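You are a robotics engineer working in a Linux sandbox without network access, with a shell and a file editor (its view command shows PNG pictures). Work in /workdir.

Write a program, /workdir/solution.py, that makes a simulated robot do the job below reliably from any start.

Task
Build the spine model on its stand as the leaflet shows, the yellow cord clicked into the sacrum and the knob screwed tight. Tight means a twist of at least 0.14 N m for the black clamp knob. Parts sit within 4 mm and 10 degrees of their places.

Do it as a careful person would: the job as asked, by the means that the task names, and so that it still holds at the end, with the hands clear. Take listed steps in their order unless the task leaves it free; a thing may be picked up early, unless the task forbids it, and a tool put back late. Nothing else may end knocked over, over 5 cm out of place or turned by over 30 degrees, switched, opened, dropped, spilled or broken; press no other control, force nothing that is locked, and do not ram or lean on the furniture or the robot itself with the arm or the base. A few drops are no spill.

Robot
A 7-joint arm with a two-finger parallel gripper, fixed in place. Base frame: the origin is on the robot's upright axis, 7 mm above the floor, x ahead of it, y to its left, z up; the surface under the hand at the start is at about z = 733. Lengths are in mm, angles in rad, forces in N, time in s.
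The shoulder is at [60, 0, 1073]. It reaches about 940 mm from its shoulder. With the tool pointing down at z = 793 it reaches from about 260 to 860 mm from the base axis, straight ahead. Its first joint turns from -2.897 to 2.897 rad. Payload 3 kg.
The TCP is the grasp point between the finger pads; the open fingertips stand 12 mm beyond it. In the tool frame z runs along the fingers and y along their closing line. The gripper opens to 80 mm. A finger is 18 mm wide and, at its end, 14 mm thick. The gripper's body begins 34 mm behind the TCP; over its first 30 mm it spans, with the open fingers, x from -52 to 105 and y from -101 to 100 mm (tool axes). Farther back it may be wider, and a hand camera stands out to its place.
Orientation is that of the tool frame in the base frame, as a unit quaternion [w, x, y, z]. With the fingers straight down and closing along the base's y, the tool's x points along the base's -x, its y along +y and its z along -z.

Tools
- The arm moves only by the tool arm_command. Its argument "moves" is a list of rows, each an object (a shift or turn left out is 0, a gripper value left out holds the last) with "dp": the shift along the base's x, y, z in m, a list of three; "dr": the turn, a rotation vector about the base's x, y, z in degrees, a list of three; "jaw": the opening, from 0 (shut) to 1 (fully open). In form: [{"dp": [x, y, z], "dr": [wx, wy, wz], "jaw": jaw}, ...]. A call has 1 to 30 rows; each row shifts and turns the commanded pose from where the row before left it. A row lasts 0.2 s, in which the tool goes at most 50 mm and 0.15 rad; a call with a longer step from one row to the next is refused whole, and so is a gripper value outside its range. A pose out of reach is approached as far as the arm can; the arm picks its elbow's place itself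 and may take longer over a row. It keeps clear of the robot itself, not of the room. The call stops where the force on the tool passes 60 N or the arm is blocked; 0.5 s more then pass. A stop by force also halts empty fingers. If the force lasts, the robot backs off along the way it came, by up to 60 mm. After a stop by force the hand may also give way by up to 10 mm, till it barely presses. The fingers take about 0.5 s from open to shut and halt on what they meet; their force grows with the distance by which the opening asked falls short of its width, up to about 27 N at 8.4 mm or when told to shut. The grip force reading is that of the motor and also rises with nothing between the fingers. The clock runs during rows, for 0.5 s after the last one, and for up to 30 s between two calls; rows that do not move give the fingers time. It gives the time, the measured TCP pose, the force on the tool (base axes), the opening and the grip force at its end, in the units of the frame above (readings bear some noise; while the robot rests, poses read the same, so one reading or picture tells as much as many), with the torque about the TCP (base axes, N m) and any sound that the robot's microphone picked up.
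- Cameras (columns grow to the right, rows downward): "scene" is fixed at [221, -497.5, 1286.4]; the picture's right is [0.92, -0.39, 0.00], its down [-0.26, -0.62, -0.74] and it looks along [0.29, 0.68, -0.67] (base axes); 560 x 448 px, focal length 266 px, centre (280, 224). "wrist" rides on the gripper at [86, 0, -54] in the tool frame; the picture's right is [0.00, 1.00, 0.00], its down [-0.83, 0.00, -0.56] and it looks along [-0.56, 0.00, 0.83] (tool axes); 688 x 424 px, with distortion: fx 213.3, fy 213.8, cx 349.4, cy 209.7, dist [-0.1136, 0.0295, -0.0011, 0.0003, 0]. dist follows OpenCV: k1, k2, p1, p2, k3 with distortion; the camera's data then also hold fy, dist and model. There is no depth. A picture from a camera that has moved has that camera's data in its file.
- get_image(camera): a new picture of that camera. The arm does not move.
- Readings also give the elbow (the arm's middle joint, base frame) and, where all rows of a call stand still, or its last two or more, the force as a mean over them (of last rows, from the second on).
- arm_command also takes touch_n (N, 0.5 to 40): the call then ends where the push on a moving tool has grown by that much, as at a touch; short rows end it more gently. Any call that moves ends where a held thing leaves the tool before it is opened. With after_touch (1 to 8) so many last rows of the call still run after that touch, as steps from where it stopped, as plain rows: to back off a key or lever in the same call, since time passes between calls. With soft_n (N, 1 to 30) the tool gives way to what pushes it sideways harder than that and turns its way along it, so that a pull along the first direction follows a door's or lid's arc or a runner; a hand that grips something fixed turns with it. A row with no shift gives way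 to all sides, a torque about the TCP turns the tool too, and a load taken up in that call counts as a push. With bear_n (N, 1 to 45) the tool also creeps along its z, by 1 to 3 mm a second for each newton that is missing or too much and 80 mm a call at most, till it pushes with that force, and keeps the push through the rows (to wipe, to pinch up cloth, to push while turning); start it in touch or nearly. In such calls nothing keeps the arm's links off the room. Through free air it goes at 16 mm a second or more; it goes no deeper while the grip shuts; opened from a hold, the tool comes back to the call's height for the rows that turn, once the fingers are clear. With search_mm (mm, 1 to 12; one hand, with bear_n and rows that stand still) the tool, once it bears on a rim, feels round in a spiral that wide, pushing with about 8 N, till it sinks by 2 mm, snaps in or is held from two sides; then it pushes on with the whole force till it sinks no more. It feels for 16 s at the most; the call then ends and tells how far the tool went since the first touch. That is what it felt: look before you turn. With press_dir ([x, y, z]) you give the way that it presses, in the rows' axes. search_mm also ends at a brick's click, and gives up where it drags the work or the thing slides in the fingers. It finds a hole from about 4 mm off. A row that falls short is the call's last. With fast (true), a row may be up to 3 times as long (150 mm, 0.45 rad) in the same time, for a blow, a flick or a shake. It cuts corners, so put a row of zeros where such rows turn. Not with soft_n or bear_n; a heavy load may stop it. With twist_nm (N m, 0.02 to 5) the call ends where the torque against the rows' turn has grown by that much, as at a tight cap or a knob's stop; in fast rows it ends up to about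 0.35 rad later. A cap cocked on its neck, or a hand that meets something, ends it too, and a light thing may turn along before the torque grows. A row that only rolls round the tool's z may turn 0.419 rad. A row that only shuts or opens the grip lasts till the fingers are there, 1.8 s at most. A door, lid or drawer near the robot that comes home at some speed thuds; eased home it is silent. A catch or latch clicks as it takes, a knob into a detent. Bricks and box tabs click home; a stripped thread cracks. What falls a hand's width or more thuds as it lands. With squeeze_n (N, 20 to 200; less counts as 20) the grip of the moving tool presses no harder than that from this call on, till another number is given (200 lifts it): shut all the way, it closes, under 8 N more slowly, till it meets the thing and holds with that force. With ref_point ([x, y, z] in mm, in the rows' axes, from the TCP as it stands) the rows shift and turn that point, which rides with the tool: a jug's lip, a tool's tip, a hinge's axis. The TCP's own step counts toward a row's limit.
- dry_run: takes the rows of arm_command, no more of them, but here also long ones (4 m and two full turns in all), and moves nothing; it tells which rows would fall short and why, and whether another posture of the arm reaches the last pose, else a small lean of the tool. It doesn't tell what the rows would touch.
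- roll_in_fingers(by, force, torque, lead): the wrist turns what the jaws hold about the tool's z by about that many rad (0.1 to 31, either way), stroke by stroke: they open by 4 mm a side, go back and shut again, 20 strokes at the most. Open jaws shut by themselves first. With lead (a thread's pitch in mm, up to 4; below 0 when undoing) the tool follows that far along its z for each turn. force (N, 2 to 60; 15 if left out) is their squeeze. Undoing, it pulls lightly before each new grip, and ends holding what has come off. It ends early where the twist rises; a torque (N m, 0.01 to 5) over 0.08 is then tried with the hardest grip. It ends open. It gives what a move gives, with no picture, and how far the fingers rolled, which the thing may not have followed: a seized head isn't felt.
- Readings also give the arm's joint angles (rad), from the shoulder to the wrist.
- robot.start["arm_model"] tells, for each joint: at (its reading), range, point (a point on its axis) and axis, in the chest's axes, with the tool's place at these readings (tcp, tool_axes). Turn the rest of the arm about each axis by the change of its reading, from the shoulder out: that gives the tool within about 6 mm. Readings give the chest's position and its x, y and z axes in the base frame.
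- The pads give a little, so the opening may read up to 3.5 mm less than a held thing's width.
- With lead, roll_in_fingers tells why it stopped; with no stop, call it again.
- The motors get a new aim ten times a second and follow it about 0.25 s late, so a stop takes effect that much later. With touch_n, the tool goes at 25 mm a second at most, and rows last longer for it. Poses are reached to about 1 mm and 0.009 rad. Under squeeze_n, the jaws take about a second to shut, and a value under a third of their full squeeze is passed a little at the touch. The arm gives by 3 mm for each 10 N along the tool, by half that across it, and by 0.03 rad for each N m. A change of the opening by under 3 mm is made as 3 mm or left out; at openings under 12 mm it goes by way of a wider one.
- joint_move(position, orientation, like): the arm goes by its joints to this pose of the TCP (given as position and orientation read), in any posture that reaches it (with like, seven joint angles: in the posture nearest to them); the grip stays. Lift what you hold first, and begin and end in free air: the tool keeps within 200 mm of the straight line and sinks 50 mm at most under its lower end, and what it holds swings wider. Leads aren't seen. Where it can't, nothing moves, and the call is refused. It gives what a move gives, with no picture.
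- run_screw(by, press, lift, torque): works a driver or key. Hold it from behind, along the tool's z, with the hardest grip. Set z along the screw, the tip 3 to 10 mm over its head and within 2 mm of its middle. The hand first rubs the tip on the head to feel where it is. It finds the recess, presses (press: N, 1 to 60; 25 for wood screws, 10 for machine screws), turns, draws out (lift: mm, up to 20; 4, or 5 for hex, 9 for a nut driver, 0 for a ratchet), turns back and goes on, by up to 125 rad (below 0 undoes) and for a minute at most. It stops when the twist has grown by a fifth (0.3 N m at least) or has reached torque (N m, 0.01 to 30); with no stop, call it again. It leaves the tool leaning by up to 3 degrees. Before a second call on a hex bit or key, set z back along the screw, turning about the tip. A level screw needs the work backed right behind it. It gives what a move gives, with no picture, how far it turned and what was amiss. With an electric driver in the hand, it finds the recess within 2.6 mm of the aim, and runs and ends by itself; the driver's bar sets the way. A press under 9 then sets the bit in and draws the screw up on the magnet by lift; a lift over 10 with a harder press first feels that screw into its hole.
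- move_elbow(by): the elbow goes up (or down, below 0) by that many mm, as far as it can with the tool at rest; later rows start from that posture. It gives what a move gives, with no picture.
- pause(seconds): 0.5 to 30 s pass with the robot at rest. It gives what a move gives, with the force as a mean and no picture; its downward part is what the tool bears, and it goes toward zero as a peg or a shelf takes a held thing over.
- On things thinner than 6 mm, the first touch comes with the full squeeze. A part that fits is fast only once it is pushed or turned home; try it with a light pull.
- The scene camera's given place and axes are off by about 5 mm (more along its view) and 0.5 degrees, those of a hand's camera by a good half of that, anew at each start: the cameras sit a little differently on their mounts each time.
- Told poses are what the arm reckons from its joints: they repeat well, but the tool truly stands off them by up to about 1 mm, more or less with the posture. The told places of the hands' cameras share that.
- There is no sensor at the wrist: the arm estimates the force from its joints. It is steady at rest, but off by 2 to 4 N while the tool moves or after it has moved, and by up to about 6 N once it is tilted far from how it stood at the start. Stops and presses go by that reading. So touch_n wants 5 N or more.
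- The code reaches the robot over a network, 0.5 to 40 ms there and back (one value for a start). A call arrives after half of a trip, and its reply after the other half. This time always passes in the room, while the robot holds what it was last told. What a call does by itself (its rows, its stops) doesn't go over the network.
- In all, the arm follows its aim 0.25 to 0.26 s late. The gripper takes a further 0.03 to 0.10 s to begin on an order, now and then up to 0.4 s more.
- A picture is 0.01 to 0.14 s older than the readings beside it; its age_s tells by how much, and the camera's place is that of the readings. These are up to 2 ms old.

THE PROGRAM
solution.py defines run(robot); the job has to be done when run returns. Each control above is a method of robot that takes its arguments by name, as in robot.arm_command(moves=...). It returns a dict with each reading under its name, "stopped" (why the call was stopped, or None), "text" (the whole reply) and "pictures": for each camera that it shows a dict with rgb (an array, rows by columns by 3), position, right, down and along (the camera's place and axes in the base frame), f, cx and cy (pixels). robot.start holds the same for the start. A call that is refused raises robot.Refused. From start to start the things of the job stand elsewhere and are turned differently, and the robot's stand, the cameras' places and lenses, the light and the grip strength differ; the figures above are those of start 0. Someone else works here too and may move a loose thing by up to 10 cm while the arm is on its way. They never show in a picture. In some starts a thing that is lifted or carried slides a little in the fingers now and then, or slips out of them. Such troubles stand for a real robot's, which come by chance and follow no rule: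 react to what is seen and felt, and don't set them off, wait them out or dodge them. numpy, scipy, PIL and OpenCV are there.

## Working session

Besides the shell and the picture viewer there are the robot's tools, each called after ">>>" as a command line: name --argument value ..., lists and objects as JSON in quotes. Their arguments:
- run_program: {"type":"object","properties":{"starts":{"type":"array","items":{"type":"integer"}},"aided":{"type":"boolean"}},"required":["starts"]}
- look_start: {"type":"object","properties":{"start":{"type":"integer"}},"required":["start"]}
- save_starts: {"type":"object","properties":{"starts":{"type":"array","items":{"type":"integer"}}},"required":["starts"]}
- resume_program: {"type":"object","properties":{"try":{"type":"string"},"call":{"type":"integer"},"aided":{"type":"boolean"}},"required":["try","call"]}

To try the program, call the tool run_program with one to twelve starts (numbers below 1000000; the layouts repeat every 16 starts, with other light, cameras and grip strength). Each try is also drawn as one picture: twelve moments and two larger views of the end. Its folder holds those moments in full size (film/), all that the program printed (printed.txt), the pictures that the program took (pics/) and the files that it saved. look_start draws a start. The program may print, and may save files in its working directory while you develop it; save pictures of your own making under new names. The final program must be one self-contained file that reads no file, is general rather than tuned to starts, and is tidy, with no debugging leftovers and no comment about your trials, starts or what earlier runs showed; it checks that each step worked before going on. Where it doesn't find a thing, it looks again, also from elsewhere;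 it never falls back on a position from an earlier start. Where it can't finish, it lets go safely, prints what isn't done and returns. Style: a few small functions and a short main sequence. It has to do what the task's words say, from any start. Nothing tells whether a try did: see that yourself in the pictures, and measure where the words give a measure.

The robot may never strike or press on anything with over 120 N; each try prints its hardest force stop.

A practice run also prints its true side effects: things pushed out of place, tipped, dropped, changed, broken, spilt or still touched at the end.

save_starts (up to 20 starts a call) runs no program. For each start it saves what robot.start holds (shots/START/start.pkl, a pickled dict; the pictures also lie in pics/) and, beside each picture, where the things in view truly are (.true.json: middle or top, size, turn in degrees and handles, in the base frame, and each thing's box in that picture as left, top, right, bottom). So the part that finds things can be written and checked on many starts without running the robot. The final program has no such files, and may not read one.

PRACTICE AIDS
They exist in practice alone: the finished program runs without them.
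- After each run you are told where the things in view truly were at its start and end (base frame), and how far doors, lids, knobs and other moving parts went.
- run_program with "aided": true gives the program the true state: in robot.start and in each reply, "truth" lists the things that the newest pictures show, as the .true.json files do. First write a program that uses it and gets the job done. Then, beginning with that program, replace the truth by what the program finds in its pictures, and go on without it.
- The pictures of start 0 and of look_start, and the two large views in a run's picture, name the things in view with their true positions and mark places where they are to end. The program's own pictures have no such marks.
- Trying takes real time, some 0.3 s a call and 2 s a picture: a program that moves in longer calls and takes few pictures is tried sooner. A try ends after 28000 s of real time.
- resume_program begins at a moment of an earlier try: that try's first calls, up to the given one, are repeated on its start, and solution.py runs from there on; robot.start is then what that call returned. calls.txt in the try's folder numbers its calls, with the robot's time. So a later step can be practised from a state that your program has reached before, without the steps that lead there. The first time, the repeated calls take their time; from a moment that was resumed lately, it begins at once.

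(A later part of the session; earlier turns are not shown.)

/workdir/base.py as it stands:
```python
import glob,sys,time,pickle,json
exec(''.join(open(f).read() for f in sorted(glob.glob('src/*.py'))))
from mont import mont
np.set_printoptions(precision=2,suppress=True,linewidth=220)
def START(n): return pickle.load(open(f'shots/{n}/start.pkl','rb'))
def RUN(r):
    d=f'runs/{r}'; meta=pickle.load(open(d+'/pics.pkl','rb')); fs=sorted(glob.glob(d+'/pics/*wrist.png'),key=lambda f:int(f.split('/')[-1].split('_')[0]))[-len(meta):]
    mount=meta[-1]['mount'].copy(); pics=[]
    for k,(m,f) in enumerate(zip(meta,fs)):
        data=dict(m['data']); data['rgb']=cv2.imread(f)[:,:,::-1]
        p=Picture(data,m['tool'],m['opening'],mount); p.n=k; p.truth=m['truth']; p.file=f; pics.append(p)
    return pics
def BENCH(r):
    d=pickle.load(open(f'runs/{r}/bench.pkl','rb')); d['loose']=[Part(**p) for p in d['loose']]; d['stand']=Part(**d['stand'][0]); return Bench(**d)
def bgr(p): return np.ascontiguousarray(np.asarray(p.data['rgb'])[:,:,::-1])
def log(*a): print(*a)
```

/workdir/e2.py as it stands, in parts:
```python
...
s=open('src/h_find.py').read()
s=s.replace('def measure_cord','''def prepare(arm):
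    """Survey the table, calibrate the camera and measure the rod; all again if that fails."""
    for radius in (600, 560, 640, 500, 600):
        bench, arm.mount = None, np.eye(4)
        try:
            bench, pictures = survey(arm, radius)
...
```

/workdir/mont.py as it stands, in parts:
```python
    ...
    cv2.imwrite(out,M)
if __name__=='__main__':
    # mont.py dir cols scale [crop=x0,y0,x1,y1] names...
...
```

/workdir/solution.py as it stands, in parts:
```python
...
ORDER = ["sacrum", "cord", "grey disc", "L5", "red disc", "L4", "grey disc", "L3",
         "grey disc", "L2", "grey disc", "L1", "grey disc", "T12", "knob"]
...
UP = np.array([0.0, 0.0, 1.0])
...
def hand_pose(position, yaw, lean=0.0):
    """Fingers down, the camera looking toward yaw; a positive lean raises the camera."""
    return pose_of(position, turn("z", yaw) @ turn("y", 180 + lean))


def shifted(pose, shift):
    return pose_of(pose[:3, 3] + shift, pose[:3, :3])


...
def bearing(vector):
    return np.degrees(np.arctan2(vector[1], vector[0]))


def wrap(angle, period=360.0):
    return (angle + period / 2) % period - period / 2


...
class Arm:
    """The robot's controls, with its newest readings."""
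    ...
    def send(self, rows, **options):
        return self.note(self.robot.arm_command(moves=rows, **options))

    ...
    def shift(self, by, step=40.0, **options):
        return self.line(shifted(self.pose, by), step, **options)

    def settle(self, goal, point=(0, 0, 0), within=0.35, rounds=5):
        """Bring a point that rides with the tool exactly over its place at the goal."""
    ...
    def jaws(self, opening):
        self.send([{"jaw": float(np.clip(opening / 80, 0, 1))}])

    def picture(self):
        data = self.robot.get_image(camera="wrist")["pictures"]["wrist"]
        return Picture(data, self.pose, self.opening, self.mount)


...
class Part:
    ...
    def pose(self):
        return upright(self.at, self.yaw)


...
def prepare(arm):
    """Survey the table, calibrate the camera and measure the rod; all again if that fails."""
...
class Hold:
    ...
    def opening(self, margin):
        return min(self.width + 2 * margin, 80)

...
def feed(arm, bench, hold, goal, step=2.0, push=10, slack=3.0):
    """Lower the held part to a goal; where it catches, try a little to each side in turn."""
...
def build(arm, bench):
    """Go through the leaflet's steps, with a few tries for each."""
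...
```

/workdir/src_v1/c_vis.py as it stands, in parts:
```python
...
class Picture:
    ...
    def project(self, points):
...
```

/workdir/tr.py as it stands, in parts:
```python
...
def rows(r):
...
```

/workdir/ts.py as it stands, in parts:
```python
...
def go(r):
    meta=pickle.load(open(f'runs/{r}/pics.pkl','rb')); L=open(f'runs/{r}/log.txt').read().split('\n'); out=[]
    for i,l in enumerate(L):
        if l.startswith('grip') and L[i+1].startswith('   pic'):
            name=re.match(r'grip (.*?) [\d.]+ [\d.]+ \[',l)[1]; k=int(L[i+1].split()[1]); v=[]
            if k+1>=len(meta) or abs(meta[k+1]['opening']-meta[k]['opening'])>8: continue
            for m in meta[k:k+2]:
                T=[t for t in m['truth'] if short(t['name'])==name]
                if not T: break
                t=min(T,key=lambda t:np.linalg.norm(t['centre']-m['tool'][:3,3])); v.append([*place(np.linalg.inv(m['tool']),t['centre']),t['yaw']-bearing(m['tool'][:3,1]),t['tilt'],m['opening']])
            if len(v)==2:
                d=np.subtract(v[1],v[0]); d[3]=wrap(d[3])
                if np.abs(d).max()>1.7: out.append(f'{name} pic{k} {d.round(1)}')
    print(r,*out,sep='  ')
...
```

```bash
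cd /workdir && cat mont.py; cat > ta.py <<'E'
from base import *
import re
def above_pics(r):
    "picture numbers taken over the rod with the part in hand"
    L=open(f'runs/{r}/log.txt').read().split('\n'); out=[]; last=None; name=None; g=None; want=False
    for l in L:
        if l.startswith('grip'): name=re.match(r'grip (\D+\d*(?= ))',l).group(1); want=True; g=None
        if l.startswith('   pic'):
            last=int(l.split()[1])
            if want and g is None: g=last
        if l.startswith('feed') and want: out.append((name,g,last)); want=False
    return out
if __name__=='__main__':
    r=sys.argv[1]; P=RUN(r); b=BENCH(r); ims=[]
    for n,g,k in above_pics(r):
        p=P[k]; im=bgr(p); u,v=p.project(b.tip)
        c=cv2.resize(im[130:370,250:450],None,fx=1.6,fy=1.6,interpolation=cv2.INTER_CUBIC)
        cv2.drawMarker(c,(int((u-250+.5)*1.6),int((v-130+.5)*1.6)),(0,0,255),cv2.MARKER_CROSS,5); cv2.putText(c,f'{k} {n}',(3,14),0,.5,(255,255,255)); ims.append(c)
    while len(ims)%5: ims.append(ims[0]*0)
    cv2.imwrite('v1.png',np.vstack([np.hstack(ims[i:i+5]) for i in range(0,len(ims),5)]))
E
python ta.py 021_start0
```

```text
import sys,cv2,numpy as np,glob
def mont(ims,cols,scale=1,out='v/m.png',labels=None):
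    ims=[cv2.resize(i,None,fx=scale,fy=scale,interpolation=cv2.INTER_CUBIC if scale>1 else cv2.INTER_AREA) for i in ims]
    h=max(i.shape[0] for i in ims); w=max(i.shape[1] for i in ims); rows=-(-len(ims)//cols)
    M=np.zeros((rows*h,cols*w,3),np.uint8)
    for k,i in enumerate(ims):
        if i.ndim==2: i=np.dstack([i]*3)
        i=np.ascontiguousarray(i)
        if labels: cv2.putText(i,str(labels[k]),(3,14),0,0.5,(0,255,255),1)
        M[k//cols*h:k//cols*h+i.shape[0],k%cols*w:k%cols*w+i.shape[1]]=i
    cv2.imwrite(out,M)
if __name__=='__main__':
    # mont.py dir cols scale [crop=x0,y0,x1,y1] names...
    d,cols,scale=sys.argv[1],int(sys.argv[2]),float(sys.argv[3]); names=sys.argv[4:]; c=None
    if names[0].startswith('crop='): c=list(map(int,names.pop(0)[5:].split(',')))
    fs=[f for n in names for f in sorted(glob.glob(f'{d}/{n}*.png'))]
    ims=[cv2.imread(f) for f in fs]
    if c: ims=[i[c[1]:c[3],c[0]:c[2]] for i in ims]
    mont(ims,cols,scale,labels=[f.split('/')[-1][:-4] for f in fs])
```

View /workdir/v1.png

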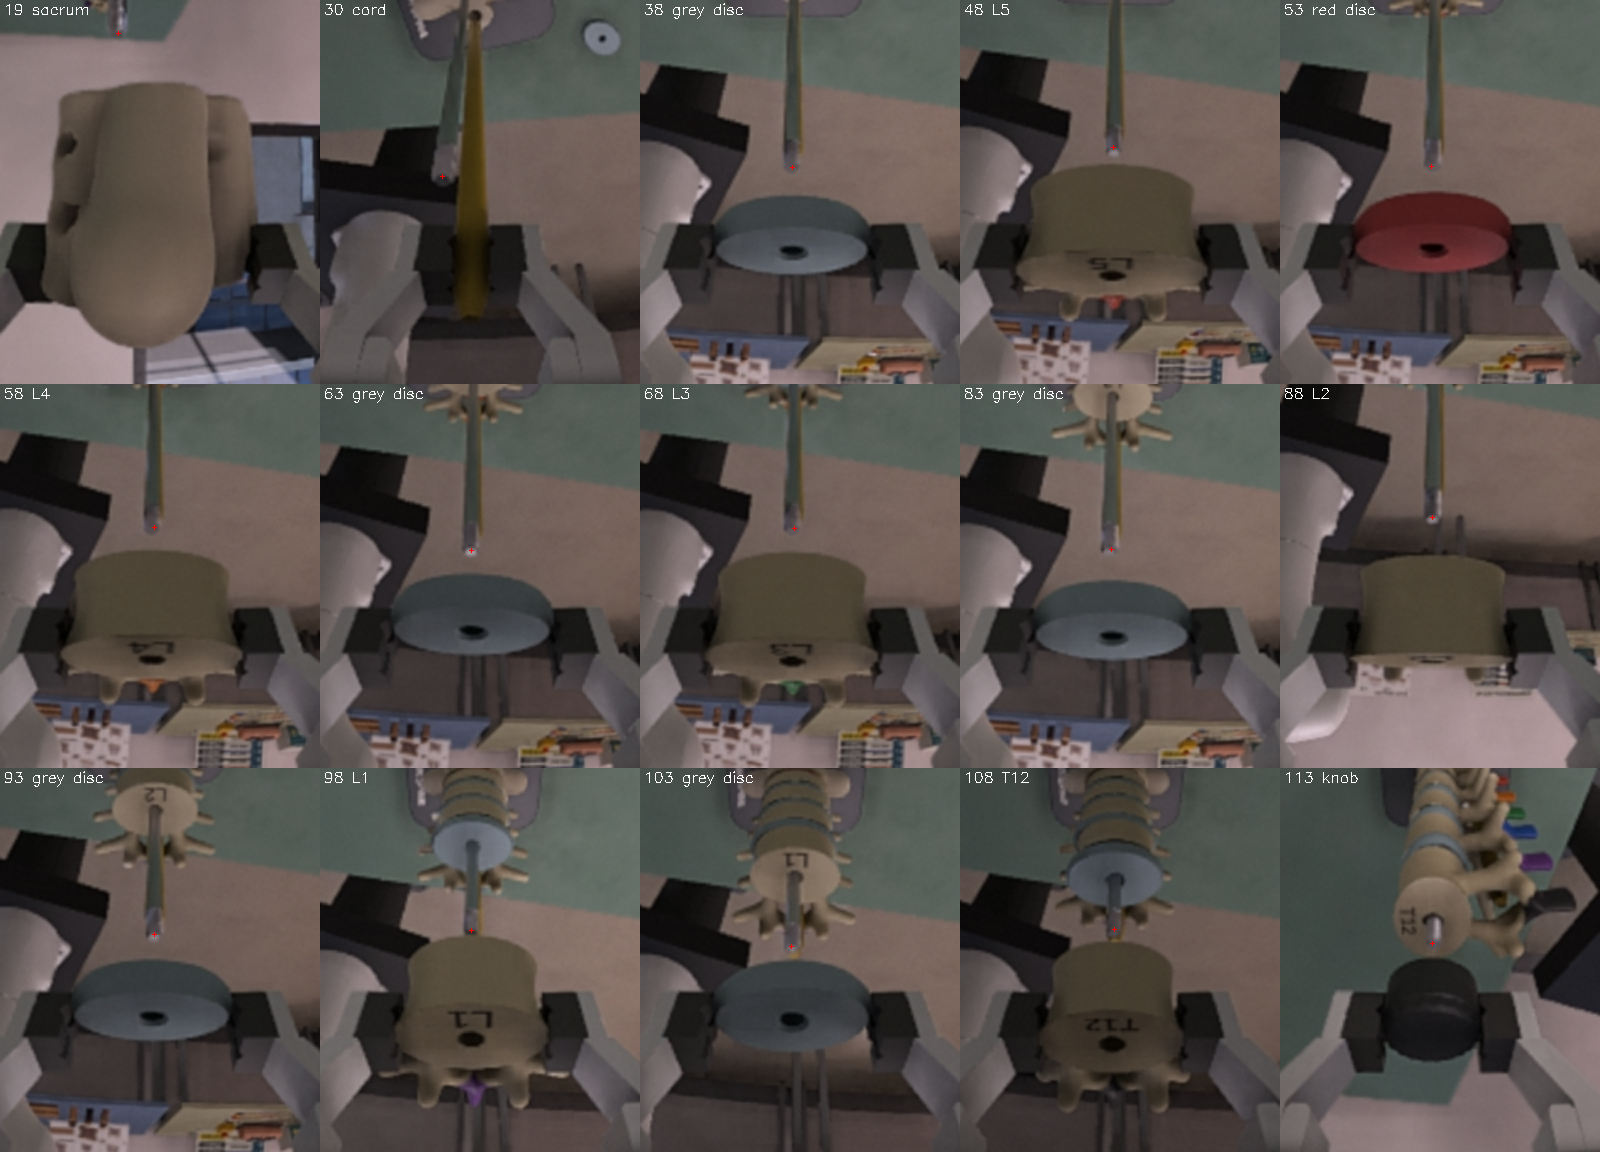

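```bash
cd /workdir && cat > x13.py <<'E'
def tr(arm,tag):
    arm.picture(); T=_TRUTH['t']
    log(tag,[(t['name'][:7],t['centre'],t['yaw'],t['tilt']) for t in T if 'knob' in t['name'] or 'stand' in t['name']],'Mz',arm.reply['moment'],arm.sounds)
def roll(arm,angle,step,lead=0,**o):
    n=1+int(abs(angle)/step); row={"dr":(arm.pose[:3,2]*np.degrees(angle)/n).tolist()}
    if lead: row["dp"]=[0,0,-lead*angle/2/np.pi/n/1000]
    return arm.send([row]*n,**o)["stopped"]
def screw_knob(arm,bench,hold):
    feed(arm, bench, hold, shifted(arm.pose, UP * (hold.to_goal.poses[0][2, 3] - arm.pose[2, 3])), 1.5, 8, 5.5)
    arm.load=[]; level=arm.pose[2,3]; turned=0; tr(arm,'on'); log('level',level-bench.tip[2],bench.tip)
    for k in range(12):
        a=min(arm.chain.high[6]-.35-arm.joints[6],4.8); y0=bearing(arm.pose[:3,0])
        st=roll(arm,a,0.3 if turned<28 else 0.17,twist_nm=0.12) if a>.1 else None
        turned+=np.radians((y0-bearing(arm.pose[:3,0])+10)%360-10); tr(arm,'stroke %.2f %s'%(turned,bool(st)))
        if st:
            for j in range(12):
                roll(arm,np.radians(3),0.03); tr(arm,'fine %.1f'%bearing(arm.pose[:3,0]))
            if turned>25: break
        arm.jaws(hold.opening(5))
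        roll(arm,arm.chain.low[6]+.35-arm.joints[6],0.4)
        arm.settle(hand_pose([*bench.tip[:2],level-turned/2/np.pi-.4],bearing(arm.pose[:3,1])-90),within=.25,rounds=8)
        arm.jaws(0)
    arm.jaws(hold.opening(5)); tr(arm,'open')
def run(robot):
    arm=Arm(robot); bench=prepare(arm); ORDER[:]=['knob']
    try: build(arm,bench)
    except Trouble as t: print(t)
E
cat src/*.py dbg.py x13.py > solution.py
```

```text
(no output)
```

>>> run_program --starts '[0,5,9,13]' --aided true

```text
start 0: the program ran to its end; ended at 325 s after 371 calls; force stops 0; side effects: none; picture: runs/022_start0/film.png
truly, at the start (base frame, mm): model stand middle [476.0, -76.0, 881.0], turned 113.0 degrees; model sacrum middle [695.0, 102.0, 758.0], turned 25.0 degrees; grey spinal disc middle [583.0, -302.0, 738.0], turned 54.0 degrees; red tipped vertebra middle [691.0, 583.0, 748.0], turned -140.0 degrees; red spinal disc middle [522.0, 139.0, 738.0], turned 126.0 degrees; orange tipped vertebra middle [374.0, 278.0, 748.0], turned -131.0 degrees; grey spinal disc middle [747.0, -256.0, 738.0], turned 84.0 degrees; green tipped vertebra middle [735.0, 262.0, 748.0], turned -48.0 degrees; grey spinal disc middle [443.0, -224.0, 738.0], turned -115.0 degrees; blue tipped vertebra middle [875.0, -210.0, 748.0], turned -152.0 degrees; grey spinal disc middle [721.0, -66.0, 738.0], turned 148.0 degrees; purple tipped vertebra middle [355.0, 485.0, 748.0], turned -48.0 degrees; grey spinal disc middle [794.0, 8.0, 738.0], turned -26.0 degrees; black tipped vertebra middle [619.0, 386.0, 748.0], turned 32.0 degrees; yellow spinal cord rod middle [798.0, -147.0, 861.0], turned 13.0 degrees; black clamp knob middle [811.0, -81.0, 742.0], turned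 -99.0 degrees
truly, at the end (base frame, mm): model stand middle [475.0, -76.0, 881.0], turned 107.0 degrees; model sacrum middle [695.0, 102.0, 758.0], turned 25.0 degrees; grey spinal disc middle [583.0, -302.0, 738.0], turned 54.0 degrees; red tipped vertebra middle [691.0, 583.0, 748.0], turned -140.0 degrees; red spinal disc middle [522.0, 139.0, 738.0], turned 126.0 degrees; orange tipped vertebra middle [374.0, 278.0, 748.0], turned -131.0 degrees; grey spinal disc middle [747.0, -256.0, 738.0], turned 84.0 degrees; green tipped vertebra middle [735.0, 262.0, 748.0], turned -48.0 degrees; grey spinal disc middle [443.0, -224.0, 738.0], turned -115.0 degrees; blue tipped vertebra middle [875.0, -210.0, 748.0], turned -152.0 degrees; grey spinal disc middle [721.0, -66.0, 738.0], turned 148.0 degrees; purple tipped vertebra middle [355.0, 485.0, 748.0], turned -48.0 degrees; grey spinal disc middle [794.0, 8.0, 738.0], turned -26.0 degrees; black tipped vertebra middle [619.0, 386.0, 748.0], turned 32.0 degrees; yellow spinal cord rod middle [798.0, -147.0, 861.0], turned 13.0 degrees; black clamp knob middle [484.0, -73.0, 1027.0], turned -42.0 degrees

start 5: the program ran to its end; ended at 363 s after 440 calls; force stops 0; side effects: none; picture: runs/022_start5/film.png
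truly, at the start (base frame, mm): model stand middle [710.0, -41.0, 896.0], turned -68.0 degrees; model sacrum middle [594.0, 190.0, 768.0], turned 97.0 degrees; grey spinal disc middle [571.0, -495.0, 747.0], turned 128.0 degrees; red tipped vertebra middle [699.0, 441.0, 758.0], turned 87.0 degrees; red spinal disc middle [520.0, -139.0, 747.0], turned -175.0 degrees; orange tipped vertebra middle [462.0, 213.0, 758.0], turned 41.0 degrees; grey spinal disc middle [408.0, -152.0, 747.0], turned -171.0 degrees; green tipped vertebra middle [724.0, 281.0, 758.0], turned -148.0 degrees; grey spinal disc middle [467.0, -215.0, 747.0], turned -141.0 degrees; blue tipped vertebra middle [639.0, -218.0, 758.0], turned -60.0 degrees; grey spinal disc middle [667.0, -438.0, 747.0], turned 15.0 degrees; purple tipped vertebra middle [777.0, 154.0, 758.0], turned -94.0 degrees; grey spinal disc middle [835.0, -413.0, 747.0], turned 122.0 degrees; black tipped vertebra middle [446.0, 19.0, 758.0], turned -14.0 degrees; yellow spinal cord rod middle [749.0, -282.0, 875.0], turned 5.0 degrees; black clamp knob middle [690.0, -350.0, 751.0], turned -65.0 degrees
truly, at the end (base frame, mm): model stand middle [709.0, -41.0, 896.0], turned -68.0 degrees; model sacrum middle [594.0, 190.0, 768.0], turned 97.0 degrees; grey spinal disc middle [571.0, -495.0, 747.0], turned 128.0 degrees; red tipped vertebra middle [699.0, 441.0, 758.0], turned 87.0 degrees; red spinal disc middle [520.0, -139.0, 747.0], turned -175.0 degrees; orange tipped vertebra middle [462.0, 213.0, 758.0], turned 41.0 degrees; grey spinal disc middle [408.0, -152.0, 747.0], turned -171.0 degrees; green tipped vertebra middle [724.0, 281.0, 758.0], turned -148.0 degrees; grey spinal disc middle [467.0, -215.0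, 747.0], turned -141.0 degrees; blue tipped vertebra middle [639.0, -218.0, 758.0], turned -60.0 degrees; grey spinal disc middle [667.0, -438.0, 747.0], turned 15.0 degrees; purple tipped vertebra middle [777.0, 154.0, 758.0], turned -94.0 degrees; grey spinal disc middle [835.0, -413.0, 747.0], turned 122.0 degrees; black tipped vertebra middle [446.0, 19.0, 758.0], turned -14.0 degrees; yellow spinal cord rod middle [749.0, -282.0, 875.0], turned 5.0 degrees; black clamp knob middle [700.0, -45.0, 1049.0], turned 178.0 degrees

start 9: the program ran to its end; ended at 321 s after 376 calls; force stops 0; side effects: none; picture: runs/022_start9/film.png
truly, at the start (base frame, mm): model stand middle [419.0, 332.0, 883.0], turned 34.0 degrees; model sacrum middle [567.0, 419.0, 759.0], turned -29.0 degrees; grey spinal disc middle [532.0, 151.0, 739.0], turned 39.0 degrees; red tipped vertebra middle [320.0, 760.0, 749.0], turned -44.0 degrees; red spinal disc middle [697.0, 107.0, 739.0], turned 156.0 degrees; orange tipped vertebra middle [175.0, 734.0, 749.0], turned 111.0 degrees; grey spinal disc middle [672.0, 269.0, 739.0], turned 14.0 degrees; green tipped vertebra middle [481.0, 645.0, 749.0], turned -45.0 degrees; grey spinal disc middle [558.0, 274.0, 739.0], turned -97.0 degrees; blue tipped vertebra middle [786.0, 309.0, 749.0], turned -165.0 degrees; grey spinal disc middle [872.0, 132.0, 739.0], turned -156.0 degrees; purple tipped vertebra middle [405.0, 521.0, 749.0], turned 117.0 degrees; grey spinal disc middle [671.0, 181.0, 739.0], turned -17.0 degrees; black tipped vertebra middle [296.0, 454.0, 749.0], turned 24.0 degrees; yellow spinal cord rod middle [745.0, 239.0, 863.0], turned 33.0 degrees; black clamp knob middle [686.0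, 457.0, 743.0], turned 113.0 degrees
truly, at the end (base frame, mm): model stand middle [425.0, 334.0, 883.0], turned -2.0 degrees; model sacrum middle [567.0, 419.0, 759.0], turned -29.0 degrees; grey spinal disc middle [532.0, 151.0, 739.0], turned 39.0 degrees; red tipped vertebra middle [320.0, 760.0, 749.0], turned -44.0 degrees; red spinal disc middle [697.0, 107.0, 739.0], turned 156.0 degrees; orange tipped vertebra middle [175.0, 734.0, 749.0], turned 111.0 degrees; grey spinal disc middle [672.0, 269.0, 739.0], turned 14.0 degrees; green tipped vertebra middle [481.0, 645.0, 749.0], turned -45.0 degrees; grey spinal disc middle [558.0, 274.0, 739.0], turned -97.0 degrees; blue tipped vertebra middle [786.0, 309.0, 749.0], turned -165.0 degrees; grey spinal disc middle [872.0, 132.0, 739.0], turned -156.0 degrees; purple tipped vertebra middle [405.0, 521.0, 749.0], turned 117.0 degrees; grey spinal disc middle [671.0, 181.0, 739.0], turned -17.0 degrees; black tipped vertebra middle [296.0, 454.0, 749.0], turned 24.0 degrees; yellow spinal cord rod middle [745.0, 239.0, 863.0], turned 33.0 degrees; black clamp knob middle [424.0, 324.0, 1031.0], turned -123.0 degrees

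start 13: the program ran to its end; ended at 338 s after 380 calls; force stops 0; side effects: none; picture: runs/022_start13/film.png
truly, at the start (base frame, mm): model stand middle [649.0, 158.0, 882.0], turned -69.0 degrees; model sacrum middle [418.0, -27.0, 764.0], turned 71.0 degrees; grey spinal disc middle [518.0, 142.0, 745.0], turned 8.0 degrees; red tipped vertebra middle [601.0, 551.0, 755.0], turned -130.0 degrees; red spinal disc middle [625.0, -17.0, 745.0], turned 112.0 degrees; orange tipped vertebra middle [428.0, 114.0, 755.0], turned 85.0 degrees; grey spinal disc middle [838.0, -134.0, 745.0], turned 20.0 degrees; green tipped vertebra middle [706.0, 382.0, 755.0], turned 81.0 degrees; grey spinal disc middle [647.0, -240.0, 745.0], turned 26.0 degrees; blue tipped vertebra middle [815.0, -6.0, 755.0], turned -45.0 degrees; grey spinal disc middle [647.0, -356.0, 745.0], turned 78.0 degrees; purple tipped vertebra middle [312.0, 250.0, 755.0], turned -2.0 degrees; grey spinal disc middle [748.0, -234.0, 745.0], turned 123.0 degrees; black tipped vertebra middle [445.0, 537.0, 755.0], turned 149.0 degrees; yellow spinal cord rod middle [742.0, -123.0, 863.0], turned 12.0 degrees; black clamp knob middle [615.0, -138.0, 749.0], turned -77.0 degrees
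truly, at the end (base frame, mm): model stand middle [648.0, 157.0, 882.0], turned -70.0 degrees; model sacrum middle [418.0, -27.0, 764.0], turned 71.0 degrees; grey spinal disc middle [518.0, 142.0, 745.0], turned 8.0 degrees; red tipped vertebra middle [601.0, 551.0, 755.0], turned -130.0 degrees; red spinal disc middle [625.0, -17.0, 745.0], turned 112.0 degrees; orange tipped vertebra middle [428.0, 114.0, 755.0], turned 85.0 degrees; grey spinal disc middle [838.0, -134.0, 745.0], turned 20.0 degrees; green tipped vertebra middle [706.0, 382.0, 755.0], turned 81.0 degrees; grey spinal disc middle [647.0, -240.0, 745.0], turned 26.0 degrees; blue tipped vertebra middle [815.0, -6.0, 755.0], turned -45.0 degrees; grey spinal disc middle [647.0, -356.0, 745.0], turned 78.0 degrees; purple tipped vertebra middle [312.0, 250.0, 755.0], turned -2.0 degrees; grey spinal disc middle [748.0, -234.0, 745.0], turned 123.0 degrees; black tipped vertebra middle [445.0, 537.0, 755.0], turned 149.0 degrees; yellow spinal cord rod middle [742.0, -123.0, 863.0], turned 12.0 degrees; black clamp knob middle [638.0, 154.0, 1024.0], turned -34.0 degrees
```

```bash
cd /workdir; cat > tl.py <<'E'
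import sys,re
for r in sys.argv[1:]:
    print('==',r); cur=''
    for l in open(f'runs/{r}/log.txt'):
        m=re.match(r'(on|stroke|fine|open)(.*?) (\[\(.*\)\]) Mz (\[.*?\])(.*)',l)
        if l.startswith('level'): print(l.strip())
        if not m: continue
        T={t[0][:5]:t for t in eval(m[3])}; k=T.get('black'); s=T.get('model'); M=eval(m[4])
        if m[1]=='fine': cur+=' %d/%d/%.2f'%(k[2],s[2],M[2]); continue
        if cur: print('    ',cur); cur=''
        print(m[1],m[2],'knob',k[1][2],k[2],'stand',s[1][:2],s[2],'M',M[2],m[5][-40:])
E
python tl.py 022_start0 022_start9 022_start5 022_start13 | cut -c1-230
```

```text
== 022_start0
on  knob 1033.0 104.0 stand [476.0, -76.0] 113.0 M -0.01  
level 10.100000000000136 [ 486.07  -71.87 1031.3 ]
stroke  0.45 True knob 1033.0 78.0 stand [476.0, -76.0] 113.0 M 0.04  
      75/113/0.02 72/113/0.10 69/113/0.10 66/113/0.13 63/113/0.07 60/113/0.11 57/113/0.07 54/113/0.02 51/113/0.06 48/113/0.06 45/113/0.10 42/113/0.07
stroke  5.26 False knob 1032.0 127.0 stand [477.0, -76.0] 112.0 M 0.01  
stroke  9.98 False knob 1031.0 -144.0 stand [476.0, -76.0] 110.0 M -0.06  
stroke  14.72 False knob 1031.0 -56.0 stand [476.0, -76.0] 110.0 M 0.04  
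stroke  16.00 True knob 1030.0 -129.0 stand [476.0, -76.0] 110.0 M 0.07  
      -132/110/0.03 -135/110/0.05 -137/110/0.02 -141/110/0.02 -144/110/-0.04 -147/110/-0.02 -149/110/-0.01 -153/110/-0.01 -156/110/0.01 -158/110/0.02 -162/110/-0.03 -164/110/-0.07
stroke  16.44 True knob 1030.0 170.0 stand [476.0, -75.0] 110.0 M 0.04  
      167/110/0.04 164/110/0.06 161/110/0.03 158/110/0.00 156/110/0.01 152/110/0.04 149/110/0.06 146/110/0.02 143/110/0.04 140/110/0.07 137/110/0.04 134/110/-0.02
stroke  17.18 True knob 1030.0 92.0 stand [477.0, -75.0] 109.0 M 0.09  
      89/109/0.07 86/109/0.07 83/109/0.02 80/109/0.00 77/109/0.01 74/109/-0.03 71/109/-0.04 68/109/-0.06 65/109/-0.03 62/109/0.03 59/109/0.05 56/109/-0.01
stroke  17.42 True knob 1030.0 43.0 stand [477.0, -75.0] 109.0 M 0.02  
      40/109/-0.01 37/109/-0.02 34/109/-0.01 31/109/0.06 28/109/0.07 25/109/0.08 22/109/0.08 19/109/0.08 16/109/-0.02 13/109/-0.03 10/109/0.03 7/109/0.09
stroke  22.22 False knob 1029.0 92.0 stand [477.0, -75.0] 109.0 M -0.07  
stroke  22.50 True knob 1029.0 76.0 stand [477.0, -75.0] 109.0 M -0.06  
      73/109/-0.08 70/109/-0.08 67/109/-0.06 64/109/-0.08 61/109/-0.02 58/109/-0.05 55/109/-0.02 52/109/-0.06 49/109/0.04 46/109/0.08 43/109/0.02 40/109/0.03
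stroke  27.30 False knob 1028.0 125.0 stand [476.0, -75.0] 109.0 M 0.03  
stroke  29.60 True knob 1028.0 -7.0 stand [475.0, -76.0] 107.0 M 0.15  
      -9/107/0.16 -12/107/0.19 -15/107/0.14 -18/107/0.11 -21/107/0.06 -24/107/0.04 -27/107/0.05 -30/107/0.02 -33/107/0.01 -36/107/0.00 -39/107/-0.04 -42/107/0.09
open  knob 1027.0 -42.0 stand [475.0, -76.0] 107.0 M 0.07  
== 022_start9
on  knob 1036.0 -122.0 stand [418.0, 332.0] 34.0 M -0.02  
level 10.899999999999864 [ 424.41  323.96 1033.4 ]
stroke  0.40 True knob 1036.0 -145.0 stand [418.0, 332.0] 34.0 M 0.02  
      -148/34/0.09 -151/34/-0.05 -154/34/0.13 -157/34/0.04 -160/34/0.14 -163/34/0.09 -166/34/0.12 -169/34/-0.01 -172/34/0.01 -175/34/-0.01 -178/34/-0.02 179/34/0.12
stroke  5.20 False knob 1035.0 -96.0 stand [421.0, 333.0] 24.0 M 0.11  
stroke  5.30 True knob 1035.0 -102.0 stand [421.0, 333.0] 24.0 M -0.01  
      -105/24/0.03 -108/24/0.00 -111/24/-0.03 -114/24/0.09 -117/24/-0.03 -120/24/0.17 -123/24/0.17 -126/24/0.03 -129/24/0.00 -132/24/-0.01 -135/24/0.04 -138/24/-0.03
stroke  6.69 True knob 1035.0 142.0 stand [420.0, 333.0] 23.0 M 0.0  
      139/23/0.09 137/23/0.02 133/23/-0.04 130/23/-0.05 127/23/-0.07 124/23/0.12 121/23/0.02 118/23/-0.01 115/23/0.09 112/23/0.01 109/23/0.00 106/23/0.08
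stroke  11.49 False knob 1034.0 -168.0 stand [423.0, 333.0] 13.0 M -0.03  
stroke  12.53 True knob 1034.0 132.0 stand [422.0, 333.0] 12.0 M 0.03  
      129/12/0.07 126/12/-0.03 123/12/0.03 120/12/0.08 117/12/0.00 114/12/0.12 111/12/0.06 108/12/0.08 105/12/0.12 102/12/0.10 99/12/-0.03 96/12/0.10
stroke  15.43 True knob 1034.0 -70.0 stand [422.0, 334.0] 10.0 M 0.14  
      -73/10/0.02 -76/10/-0.07 -79/10/0.04 -82/10/0.07 -85/10/-0.02 -88/10/-0.16 -91/10/0.04 -94/10/0.04 -97/9/-0.01 -101/9/-0.04 -103/9/0.12 -106/9/-0.04
stroke  20.23 False knob 1033.0 -22.0 stand [422.0, 334.0] 5.0 M -0.02  
stroke  20.65 True knob 1032.0 -45.0 stand [422.0, 333.0] 6.0 M 0.11  
      -49/5/-0.02 -52/5/-0.03 -55/5/0.00 -58/5/0.09 -61/5/-0.06 -64/5/0.09 -66/5/0.10 -70/5/0.01 -73/5/-0.02 -76/5/-0.02 -79/4/0.03 -82/4/0.05
stroke  21.80 True knob 1032.0 -148.0 stand [422.0, 335.0] 3.0 M 0.15  
      -151/3/-0.05 -154/2/-0.01 -158/2/0.03 -160/2/0.03 -163/2/0.14 -166/2/0.07 -169/2/-0.02 -172/2/0.07 -176/3/0.04 -179/3/0.13 179/3/-0.01 176/3/-0.02
stroke  26.38 True knob 1031.0 -87.0 stand [425.0, 333.0] -1.0 M 0.0  
      -90/-2/0.04 -93/-2/-0.05 -96/-2/-0.04 -99/-2/0.04 -102/-2/-0.01 -105/-2/-0.08 -108/-2/-0.06 -111/-2/0.03 -114/-2/0.04 -117/-2/0.09 -120/-2/0.15 -123/-2/0.01
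open  knob 1031.0 -123.0 stand [425.0, 334.0] -2.0 M -0.03  
== 022_start5
on  knob 1054.0 -134.0 stand [710.0, -41.0] -68.0 M -0.12  
level 11.200000000000045 [ 700.21  -45.07 1050.7 ]
stroke  0.36 True knob 1054.0 -155.0 stand [710.0, -41.0] -68.0 M 0.1  
      -158/-68/-0.13 -161/-68/-0.14 -164/-68/-0.14 -167/-68/-0.08 -170/-68/0.06 -173/-68/-0.02 -176/-68/-0.04 -179/-68/-0.03 178/-68/-0.08 175/-68/0.19 172/-68/0.01 169/-68/0.00
stroke  5.16 False knob 1053.0 -105.0 stand [710.0, -41.0] -68.0 M -0.04  
stroke  5.65 True knob 1053.0 -133.0 stand [710.0, -41.0] -68.0 M 0.06  
      -136/-68/-0.08 -139/-68/-0.09 -142/-68/-0.04 -145/-68/-0.09 -148/-68/-0.09 -151/-68/-0.01 -154/-68/-0.12 -157/-68/-0.15 -160/-68/-0.11 -163/-68/0.05 -166/-68/0.00 -169/-68/-0.05
stroke  5.83 True knob 1052.0 -179.0 stand [710.0, -41.0] -68.0 M 0.07  
      178/-68/-0.10 175/-68/-0.07 172/-68/-0.11 169/-68/0.00 166/-68/0.00 162/-68/-0.07 159/-68/-0.09 156/-68/-0.03 154/-68/0.04 151/-68/0.05 148/-68/-0.05 145/-68/-0.05
stroke  7.65 True knob 1052.0 40.0 stand [710.0, -41.0] -68.0 M 0.1  
      37/-68/-0.07 34/-68/0.02 32/-68/-0.04 29/-68/-0.04 25/-68/-0.02 22/-68/-0.14 19/-68/-0.07 17/-68/-0.13 13/-68/0.12 10/-68/0.05 7/-68/0.04 4/-68/-0.04
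stroke  8.28 True knob 1052.0 -32.0 stand [710.0, -41.0] -68.0 M 0.04  
      -34/-68/-0.10 -37/-68/0.02 -41/-68/0.05 -43/-68/-0.11 -46/-68/-0.07 -49/-68/-0.06 -52/-68/-0.11 -55/-68/-0.06 -59/-68/-0.06 -61/-68/-0.10 -64/-68/-0.05 -67/-68/0.10
stroke  13.08 False knob 1051.0 17.0 stand [710.0, -41.0] -68.0 M 0.04  
stroke  13.38 True knob 1051.0 0.0 stand [710.0, -41.0] -68.0 M -0.03  
      -3/-68/-0.03 -6/-68/0.04 -9/-68/-0.03 -12/-68/-0.20 -15/-68/0.04 -18/-68/0.00 -21/-68/-0.07 -24/-68/-0.11 -26/-68/-0.10 -30/-68/-0.17 -33/-68/-0.18 -36/-68/-0.08
stroke  18.18 False knob 1050.0 49.0 stand [710.0, -41.0] -68.0 M -0.05  
stroke  19.34 True knob 1050.0 -17.0 stand [709.0, -41.0] -68.0 M -0.04  
      -20/-68/0.08 -23/-68/-0.04 -25/-68/-0.09 -28/-68/-0.05 -32/-68/-0.01 -35/-68/-0.12 -38/-68/-0.06 -41/-68/-0.02 -44/-68/0.02 -47/-68/-0.15 -50/-68/-0.10 -53/-68/0.07
stroke  19.48 True knob 1050.0 -61.0 stand [709.0, -41.0] -68.0 M -0.07  
      -64/-68/-0.05 -67/-68/-0.12 -70/-68/-0.06 -73/-68/0.07 -76/-68/0.01 -79/-68/-0.16 -82/-68/-0.02 -85/-68/-0.01 -88/-68/-0.06 -91/-68/0.01 -94/-68/0.04 -97/-68/-0.09
stroke  20.34 True knob 1049.0 -146.0 stand [709.0, -41.0] -68.0 M -0.09  
      -149/-68/-0.08 -152/-68/-0.02 -155/-68/0.09 -158/-68/-0.06 -161/-68/-0.15 -164/-68/-0.09 -167/-68/-0.05 -170/-68/0.09 -173/-68/-0.01 -176/-68/0.03 -179/-68/0.07 178/-68/0.02
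open  knob 1049.0 178.0 stand [709.0, -41.0] -68.0 M -0.14  
== 022_start13
on  knob 1028.0 -147.0 stand [649.0, 158.0] -69.0 M 0.17  
level 11.0 [ 639.93  153.86 1024.9 ]
stroke  0.18 False knob 1028.0 -157.0 stand [649.0, 158.0] -69.0 M 0.18  
stroke  3.56 True knob 1028.0 9.0 stand [649.0, 158.0] -69.0 M 0.18  
      5/-69/0.30 2/-69/0.30 -1/-69/0.32 -4/-69/0.19 -7/-69/0.21 -10/-69/0.25 -13/-69/0.16 -16/-69/0.09 -19/-69/0.07 -22/-69/0.09 -25/-69/0.03 -28/-69/0.07
stroke  8.37 False knob 1027.0 57.0 stand [649.0, 158.0] -69.0 M 0.18  
stroke  9.17 True knob 1027.0 11.0 stand [648.0, 157.0] -69.0 M 0.11  
      8/-69/0.19 5/-69/0.27 3/-69/0.25 -1/-69/0.10 -4/-69/0.07 -7/-69/0.06 -9/-69/0.03 -12/-69/0.14 -15/-69/0.08 -18/-69/0.10 -21/-69/0.03 -24/-69/0.03
stroke  9.69 True knob 1026.0 -55.0 stand [648.0, 157.0] -69.0 M 0.1  
      -58/-69/0.05 -60/-69/0.14 -63/-69/0.17 -67/-69/0.27 -69/-69/0.20 -72/-69/0.19 -75/-69/0.19 -78/-69/0.16 -81/-69/0.02 -84/-69/0.01 -87/-69/0.09 -90/-69/0.07
stroke  14.49 True knob 1026.0 -5.0 stand [648.0, 157.0] -69.0 M 0.28  
      -8/-69/0.26 -11/-69/0.19 -14/-69/0.14 -17/-69/0.11 -20/-69/0.04 -23/-69/0.16 -26/-69/0.21 -29/-69/0.17 -32/-69/0.08 -35/-69/0.13 -38/-69/0.16 -41/-69/0.18
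stroke  14.66 True knob 1026.0 -50.0 stand [648.0, 157.0] -70.0 M 0.19  
      -54/-70/0.08 -57/-70/0.12 -60/-70/-0.01 -62/-70/0.08 -66/-70/0.06 -69/-70/0.15 -71/-70/0.11 -75/-70/0.05 -77/-70/0.11 -80/-70/0.09 -84/-70/0.15 -87/-70/0.13
stroke  19.46 False knob 1025.0 -2.0 stand [648.0, 157.0] -70.0 M 0.09  
stroke  24.27 False knob 1024.0 83.0 stand [648.0, 157.0] -70.0 M 0.05  
stroke  24.51 True knob 1024.0 69.0 stand [648.0, 157.0] -70.0 M -0.02  
      66/-70/0.04 63/-70/0.12 60/-70/0.14 57/-70/0.07 54/-70/0.11 51/-70/0.13 48/-70/0.10 45/-70/0.16 42/-70/0.19 39/-70/0.11 36/-70/0.09 33/-70/0.08
stroke  25.04 True knob 1024.0 3.0 stand [648.0, 157.0] -70.0 M 0.07  
      0/-70/0.12 -3/-70/0.15 -6/-70/0.17 -9/-70/0.20 -12/-70/0.20 -16/-70/0.18 -18/-70/0.21 -22/-70/0.13 -24/-70/0.24 -28/-70/0.18 -31/-70/0.16 -34/-70/0.09
open  knob 1024.0 -34.0 stand [648.0, 157.0] -70.0 M 0.07  
```

```bash
cd /workdir && cat > tm.py <<'E'
import sys,re
import numpy as np
for r in sys.argv[1:]:
    print('==',r); on=False; rows=[]
    for l in open(f'runs/{r}/log.txt'):
        if l.startswith('level'): on=True; tip=np.array(l.split('[')[1].strip(']\n').split(),float)
        if not on: continue
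        m=re.match(r'   > (\d+) (\S+) \S+ (\[.*?\]) F (\[.*?\]) Mz (\S+) w (\S+) q \[(.*?)\]',l)
        if m: rows.append([m[1],(np.array(eval(m[3]))-tip).round(1)[:2].tolist(),m[4],m[6],[m[7].split()[i] for i in (0,2,6)]])
        if l.startswith('fine'): rows.pop()
        if l.startswith('stroke'): rows[-1].append(l[:18]+str(re.findall(r"'model s', \[.*?\], (\S+),",l)))
    for x in rows[:46]: print(*x)
E
python tm.py 022_start9 | tr -d "'"
```

```text
== 022_start9
67 [-0.4, -0.9] [-0.9, -3.3, 0.4] 27.4 [0.67, 0.06, -1.05] stroke 0.40 True [[34.0]
93 [-0.3, -0.8] [1.4, 0.6, 1.2] 37.2 [0.62, 0.11, -0.43]
94 [0.1, -0.5] [-2.0, 1.3, 0.7] 37.2 [0.78, -0.05, -3.22]
95 [-0.0, -0.6] [-2.0, 0.8, 1.0] 37.2 [0.78, -0.05, -3.21]
96 [-0.0, 0.6] [0.9, 1.9, 0.2] 37.2 [0.78, -0.05, -3.21]
97 [-0.1, -0.8] [-0.6, 0.5, 0.7] 37.2 [0.78, -0.05, -3.21]
98 [-0.0, 0.7] [-0.1, 0.3, 0.6] 37.2 [0.78, -0.05, -3.21]
99 [-0.1, -0.5] [-0.2, 1.3, 0.3] 37.2 [0.78, -0.05, -3.21]
100 [-0.0, 0.0] [0.2, 1.1, 0.3] 37.2 [0.78, -0.05, -3.21]
101 [0.1, -0.1] [0.5, 1.2, 0.2] 27.5 [0.78, -0.05, -3.21]
102 [0.4, 0.3] [0.1, 0.4, 1.0] 27.5 [0.41, 0.31, 1.55] stroke 5.20 False [24.0]
104 [0.4, 0.4] [-1.0, -0.5, 0.6] 37.6 [0.41, 0.31, 1.55]
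105 [0.6, 0.2] [-1.7, 0.9, -0.5] 37.6 [0.78, -0.05, -3.19]
106 [-1.0, 0.3] [-0.9, 1.2, 0.0] 37.6 [0.78, -0.04, -3.19]
107 [0.4, 0.3] [-2.0, 0.9, 0.0] 37.6 [0.78, -0.05, -3.19]
108 [-0.2, -0.7] [-1.9, 0.9, 0.1] 37.6 [0.78, -0.05, -3.21]
109 [0.6, 0.2] [-1.5, -0.6, 0.0] 37.6 [0.78, -0.05, -3.21]
110 [-0.8, 0.1] [-1.4, -1.0, -0.3] 37.6 [0.78, -0.05, -3.21]
111 [-0.1, 0.0] [-1.2, -0.9, 0.0] 37.6 [0.78, -0.05, -3.21]
112 [0.3, -0.1] [0.6, -1.8, 0.3] 27.2 [0.78, -0.05, -3.21]
113 [0.2, -0.2] [0.0, -1.8, 1.2] 27.2 [0.76, -0.04, -3.11] stroke 5.30 True [[24.0]
139 [-0.1, -0.1] [-2.4, 0.8, -1.1] 37.2 [0.72, 0.01, -2.48]
140 [0.1, -0.7] [-1.6, -0.8, -0.9] 37.2 [0.76, -0.04, -3.24]
141 [0.2, 0.7] [-1.5, -1.0, -1.0] 37.2 [0.76, -0.03, -3.23]
142 [-0.6, -0.1] [-1.3, -0.8, -0.6] 37.2 [0.76, -0.03, -3.23]
143 [1.0, 0.2] [-1.6, -1.8, -0.2] 37.2 [0.76, -0.03, -3.24]
144 [-0.4, 0.0] [-1.7, -1.1, 0.7] 37.2 [0.76, -0.03, -3.23]
145 [-0.3, 0.1] [-1.6, -1.1, 0.6] 37.2 [0.76, -0.03, -3.23]
146 [0.3, -0.8] [-1.9, -0.5, 0.3] 37.2 [0.76, -0.03, -3.24]
147 [0.3, 0.7] [-1.1, -1.0, -0.7] 37.2 [0.76, -0.03, -3.23]
148 [-0.5, -0.1] [-0.2, -1.6, -0.9] 37.2 [0.76, -0.03, -3.23]
149 [0.2, -0.7] [-0.2, -0.8, -0.7] 37.2 [0.76, -0.03, -3.24]
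150 [0.1, -0.7] [-0.3, -0.9, -0.9] 27.4 [0.76, -0.03, -3.23]
151 [-0.2, -0.6] [-1.0, -1.7, -0.7] 27.4 [0.66, 0.07, -1.86] stroke 6.69 True [[23.0]
177 [-0.2, -0.6] [-0.3, 2.0, 0.4] 37.2 [0.61, 0.11, -1.24]
178 [-0.7, 0.2] [-1.5, 0.6, -0.8] 37.2 [0.73, 0., -3.22]
179 [0.7, -0.2] [-0.4, 1.3, -0.6] 37.2 [0.73, -0., -3.22]
180 [-0.4, 0.0] [-0.2, 1.0, -1.1] 37.2 [0.73, 0., -3.21]
181 [0.1, -0.1] [-0.3, -0.7, -0.4] 37.2 [0.73, 0., -3.21]
182 [-0.3, 0.1] [-2.4, -0.4, -0.2] 27.5 [0.73, 0., -3.21]
183 [0.3, 0.0] [0.4, 0.5, 1.2] 27.5 [0.37, 0.35, 1.54] stroke 11.49 False[13.0]
185 [0.4, 0.0] [0.1, 0.7, 1.2] 37.6 [0.37, 0.35, 1.54]
186 [0.3, 0.3] [-2.4, -0.4, -1.0] 37.6 [0.68, 0.05, -3.2]
187 [-0.2, -0.3] [-3.5, -0.5, -1.4] 37.6 [0.68, 0.05, -3.2]
188 [-0.1, -0.3] [-3.4, -0.5, -1.5] 37.6 [0.68, 0.05, -3.2]
189 [0.6, 0.4] [-3.5, 0.8, -1.2] 37.6 [0.68, 0.05, -3.2]
```

```bash
cd /workdir && cat > x13.py <<'E'
def tr(arm,tag):
    arm.picture(); T=_TRUTH['t']
    L=[(t['name'][:7],t['centre'],t['yaw'],t['tilt']) for t in T if 'knob' in t['name'] or 'stand' in t['name']]
    log(tag,L,'Mz',arm.reply['moment'],arm.reply['force'],arm.sounds)
    return L[0][2]-L[-1][2]
def roll(arm,angle,step,lead=0,**o):
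    n=1+int(abs(angle)/step); row={"dr":(arm.pose[:3,2]*np.degrees(angle)/n).tolist()}
    if lead: row["dp"]=[0,0,-lead*angle/2/np.pi/n/1000]
    return arm.send([row]*n,**o)["stopped"]
def screw_knob(arm,bench,hold):
    feed(arm, bench, hold, shifted(arm.pose, UP * (hold.to_goal.poses[0][2, 3] - arm.pose[2, 3])), 1.5, 8, 5.5)
    arm.load=[]; level=arm.pose[2,3]; turned=0; rel=tr(arm,'on'); log('level',level-bench.tip[2],bench.tip); still=0
    for k in range(14):
        a=min(arm.chain.high[6]-.35-arm.joints[6],4.8)
        arm.shift(UP*-5,2.6)
        if turned<29:
            if a>.1: roll(arm,a,0.4); turned+=a
            rel=tr(arm,'stroke %.2f'%turned)
        else:
            for j in range(18):
                st=roll(arm,np.radians(15),0.09); turned+=np.radians(15); new=tr(arm,'fine')
                still+=abs(wrap(new-rel))<6; rel=new
                if still>1: break
            tr(arm,'stroke %.2f'%turned)
        arm.shift(UP*5,2.6)
        arm.jaws(hold.opening(5))
        if still>1: break
        roll(arm,arm.chain.low[6]+.35-arm.joints[6],0.4)
        arm.settle(hand_pose([*bench.tip[:2],level-turned/2/np.pi-.4],bearing(arm.pose[:3,1])-90),within=.35,rounds=5)
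        arm.jaws(0)
    tr(arm,'open'); arm.jaws(0); tr(arm,'open shut')
    for k in range(4): arm.shift(UP*4,1.5); tr(arm,'open lift %.1f'%arm.pose[2,3])
    arm.shift(UP*-16,1.5); tr(arm,'open down')
    for k in range(3): arm.shift([-2,0,0],1.5); tr(arm,'open side %.1f'%arm.pose[0,3])
    arm.shift([6,0,0],1.5)
    arm.jaws(hold.opening(5))
def run(robot):
    arm=Arm(robot); bench=prepare(arm); ORDER[:]=['knob']
    try: build(arm,bench)
    except Trouble as t: print(t)
E
cat src/*.py dbg.py x13.py > solution.py
```

```text
(no output)
```

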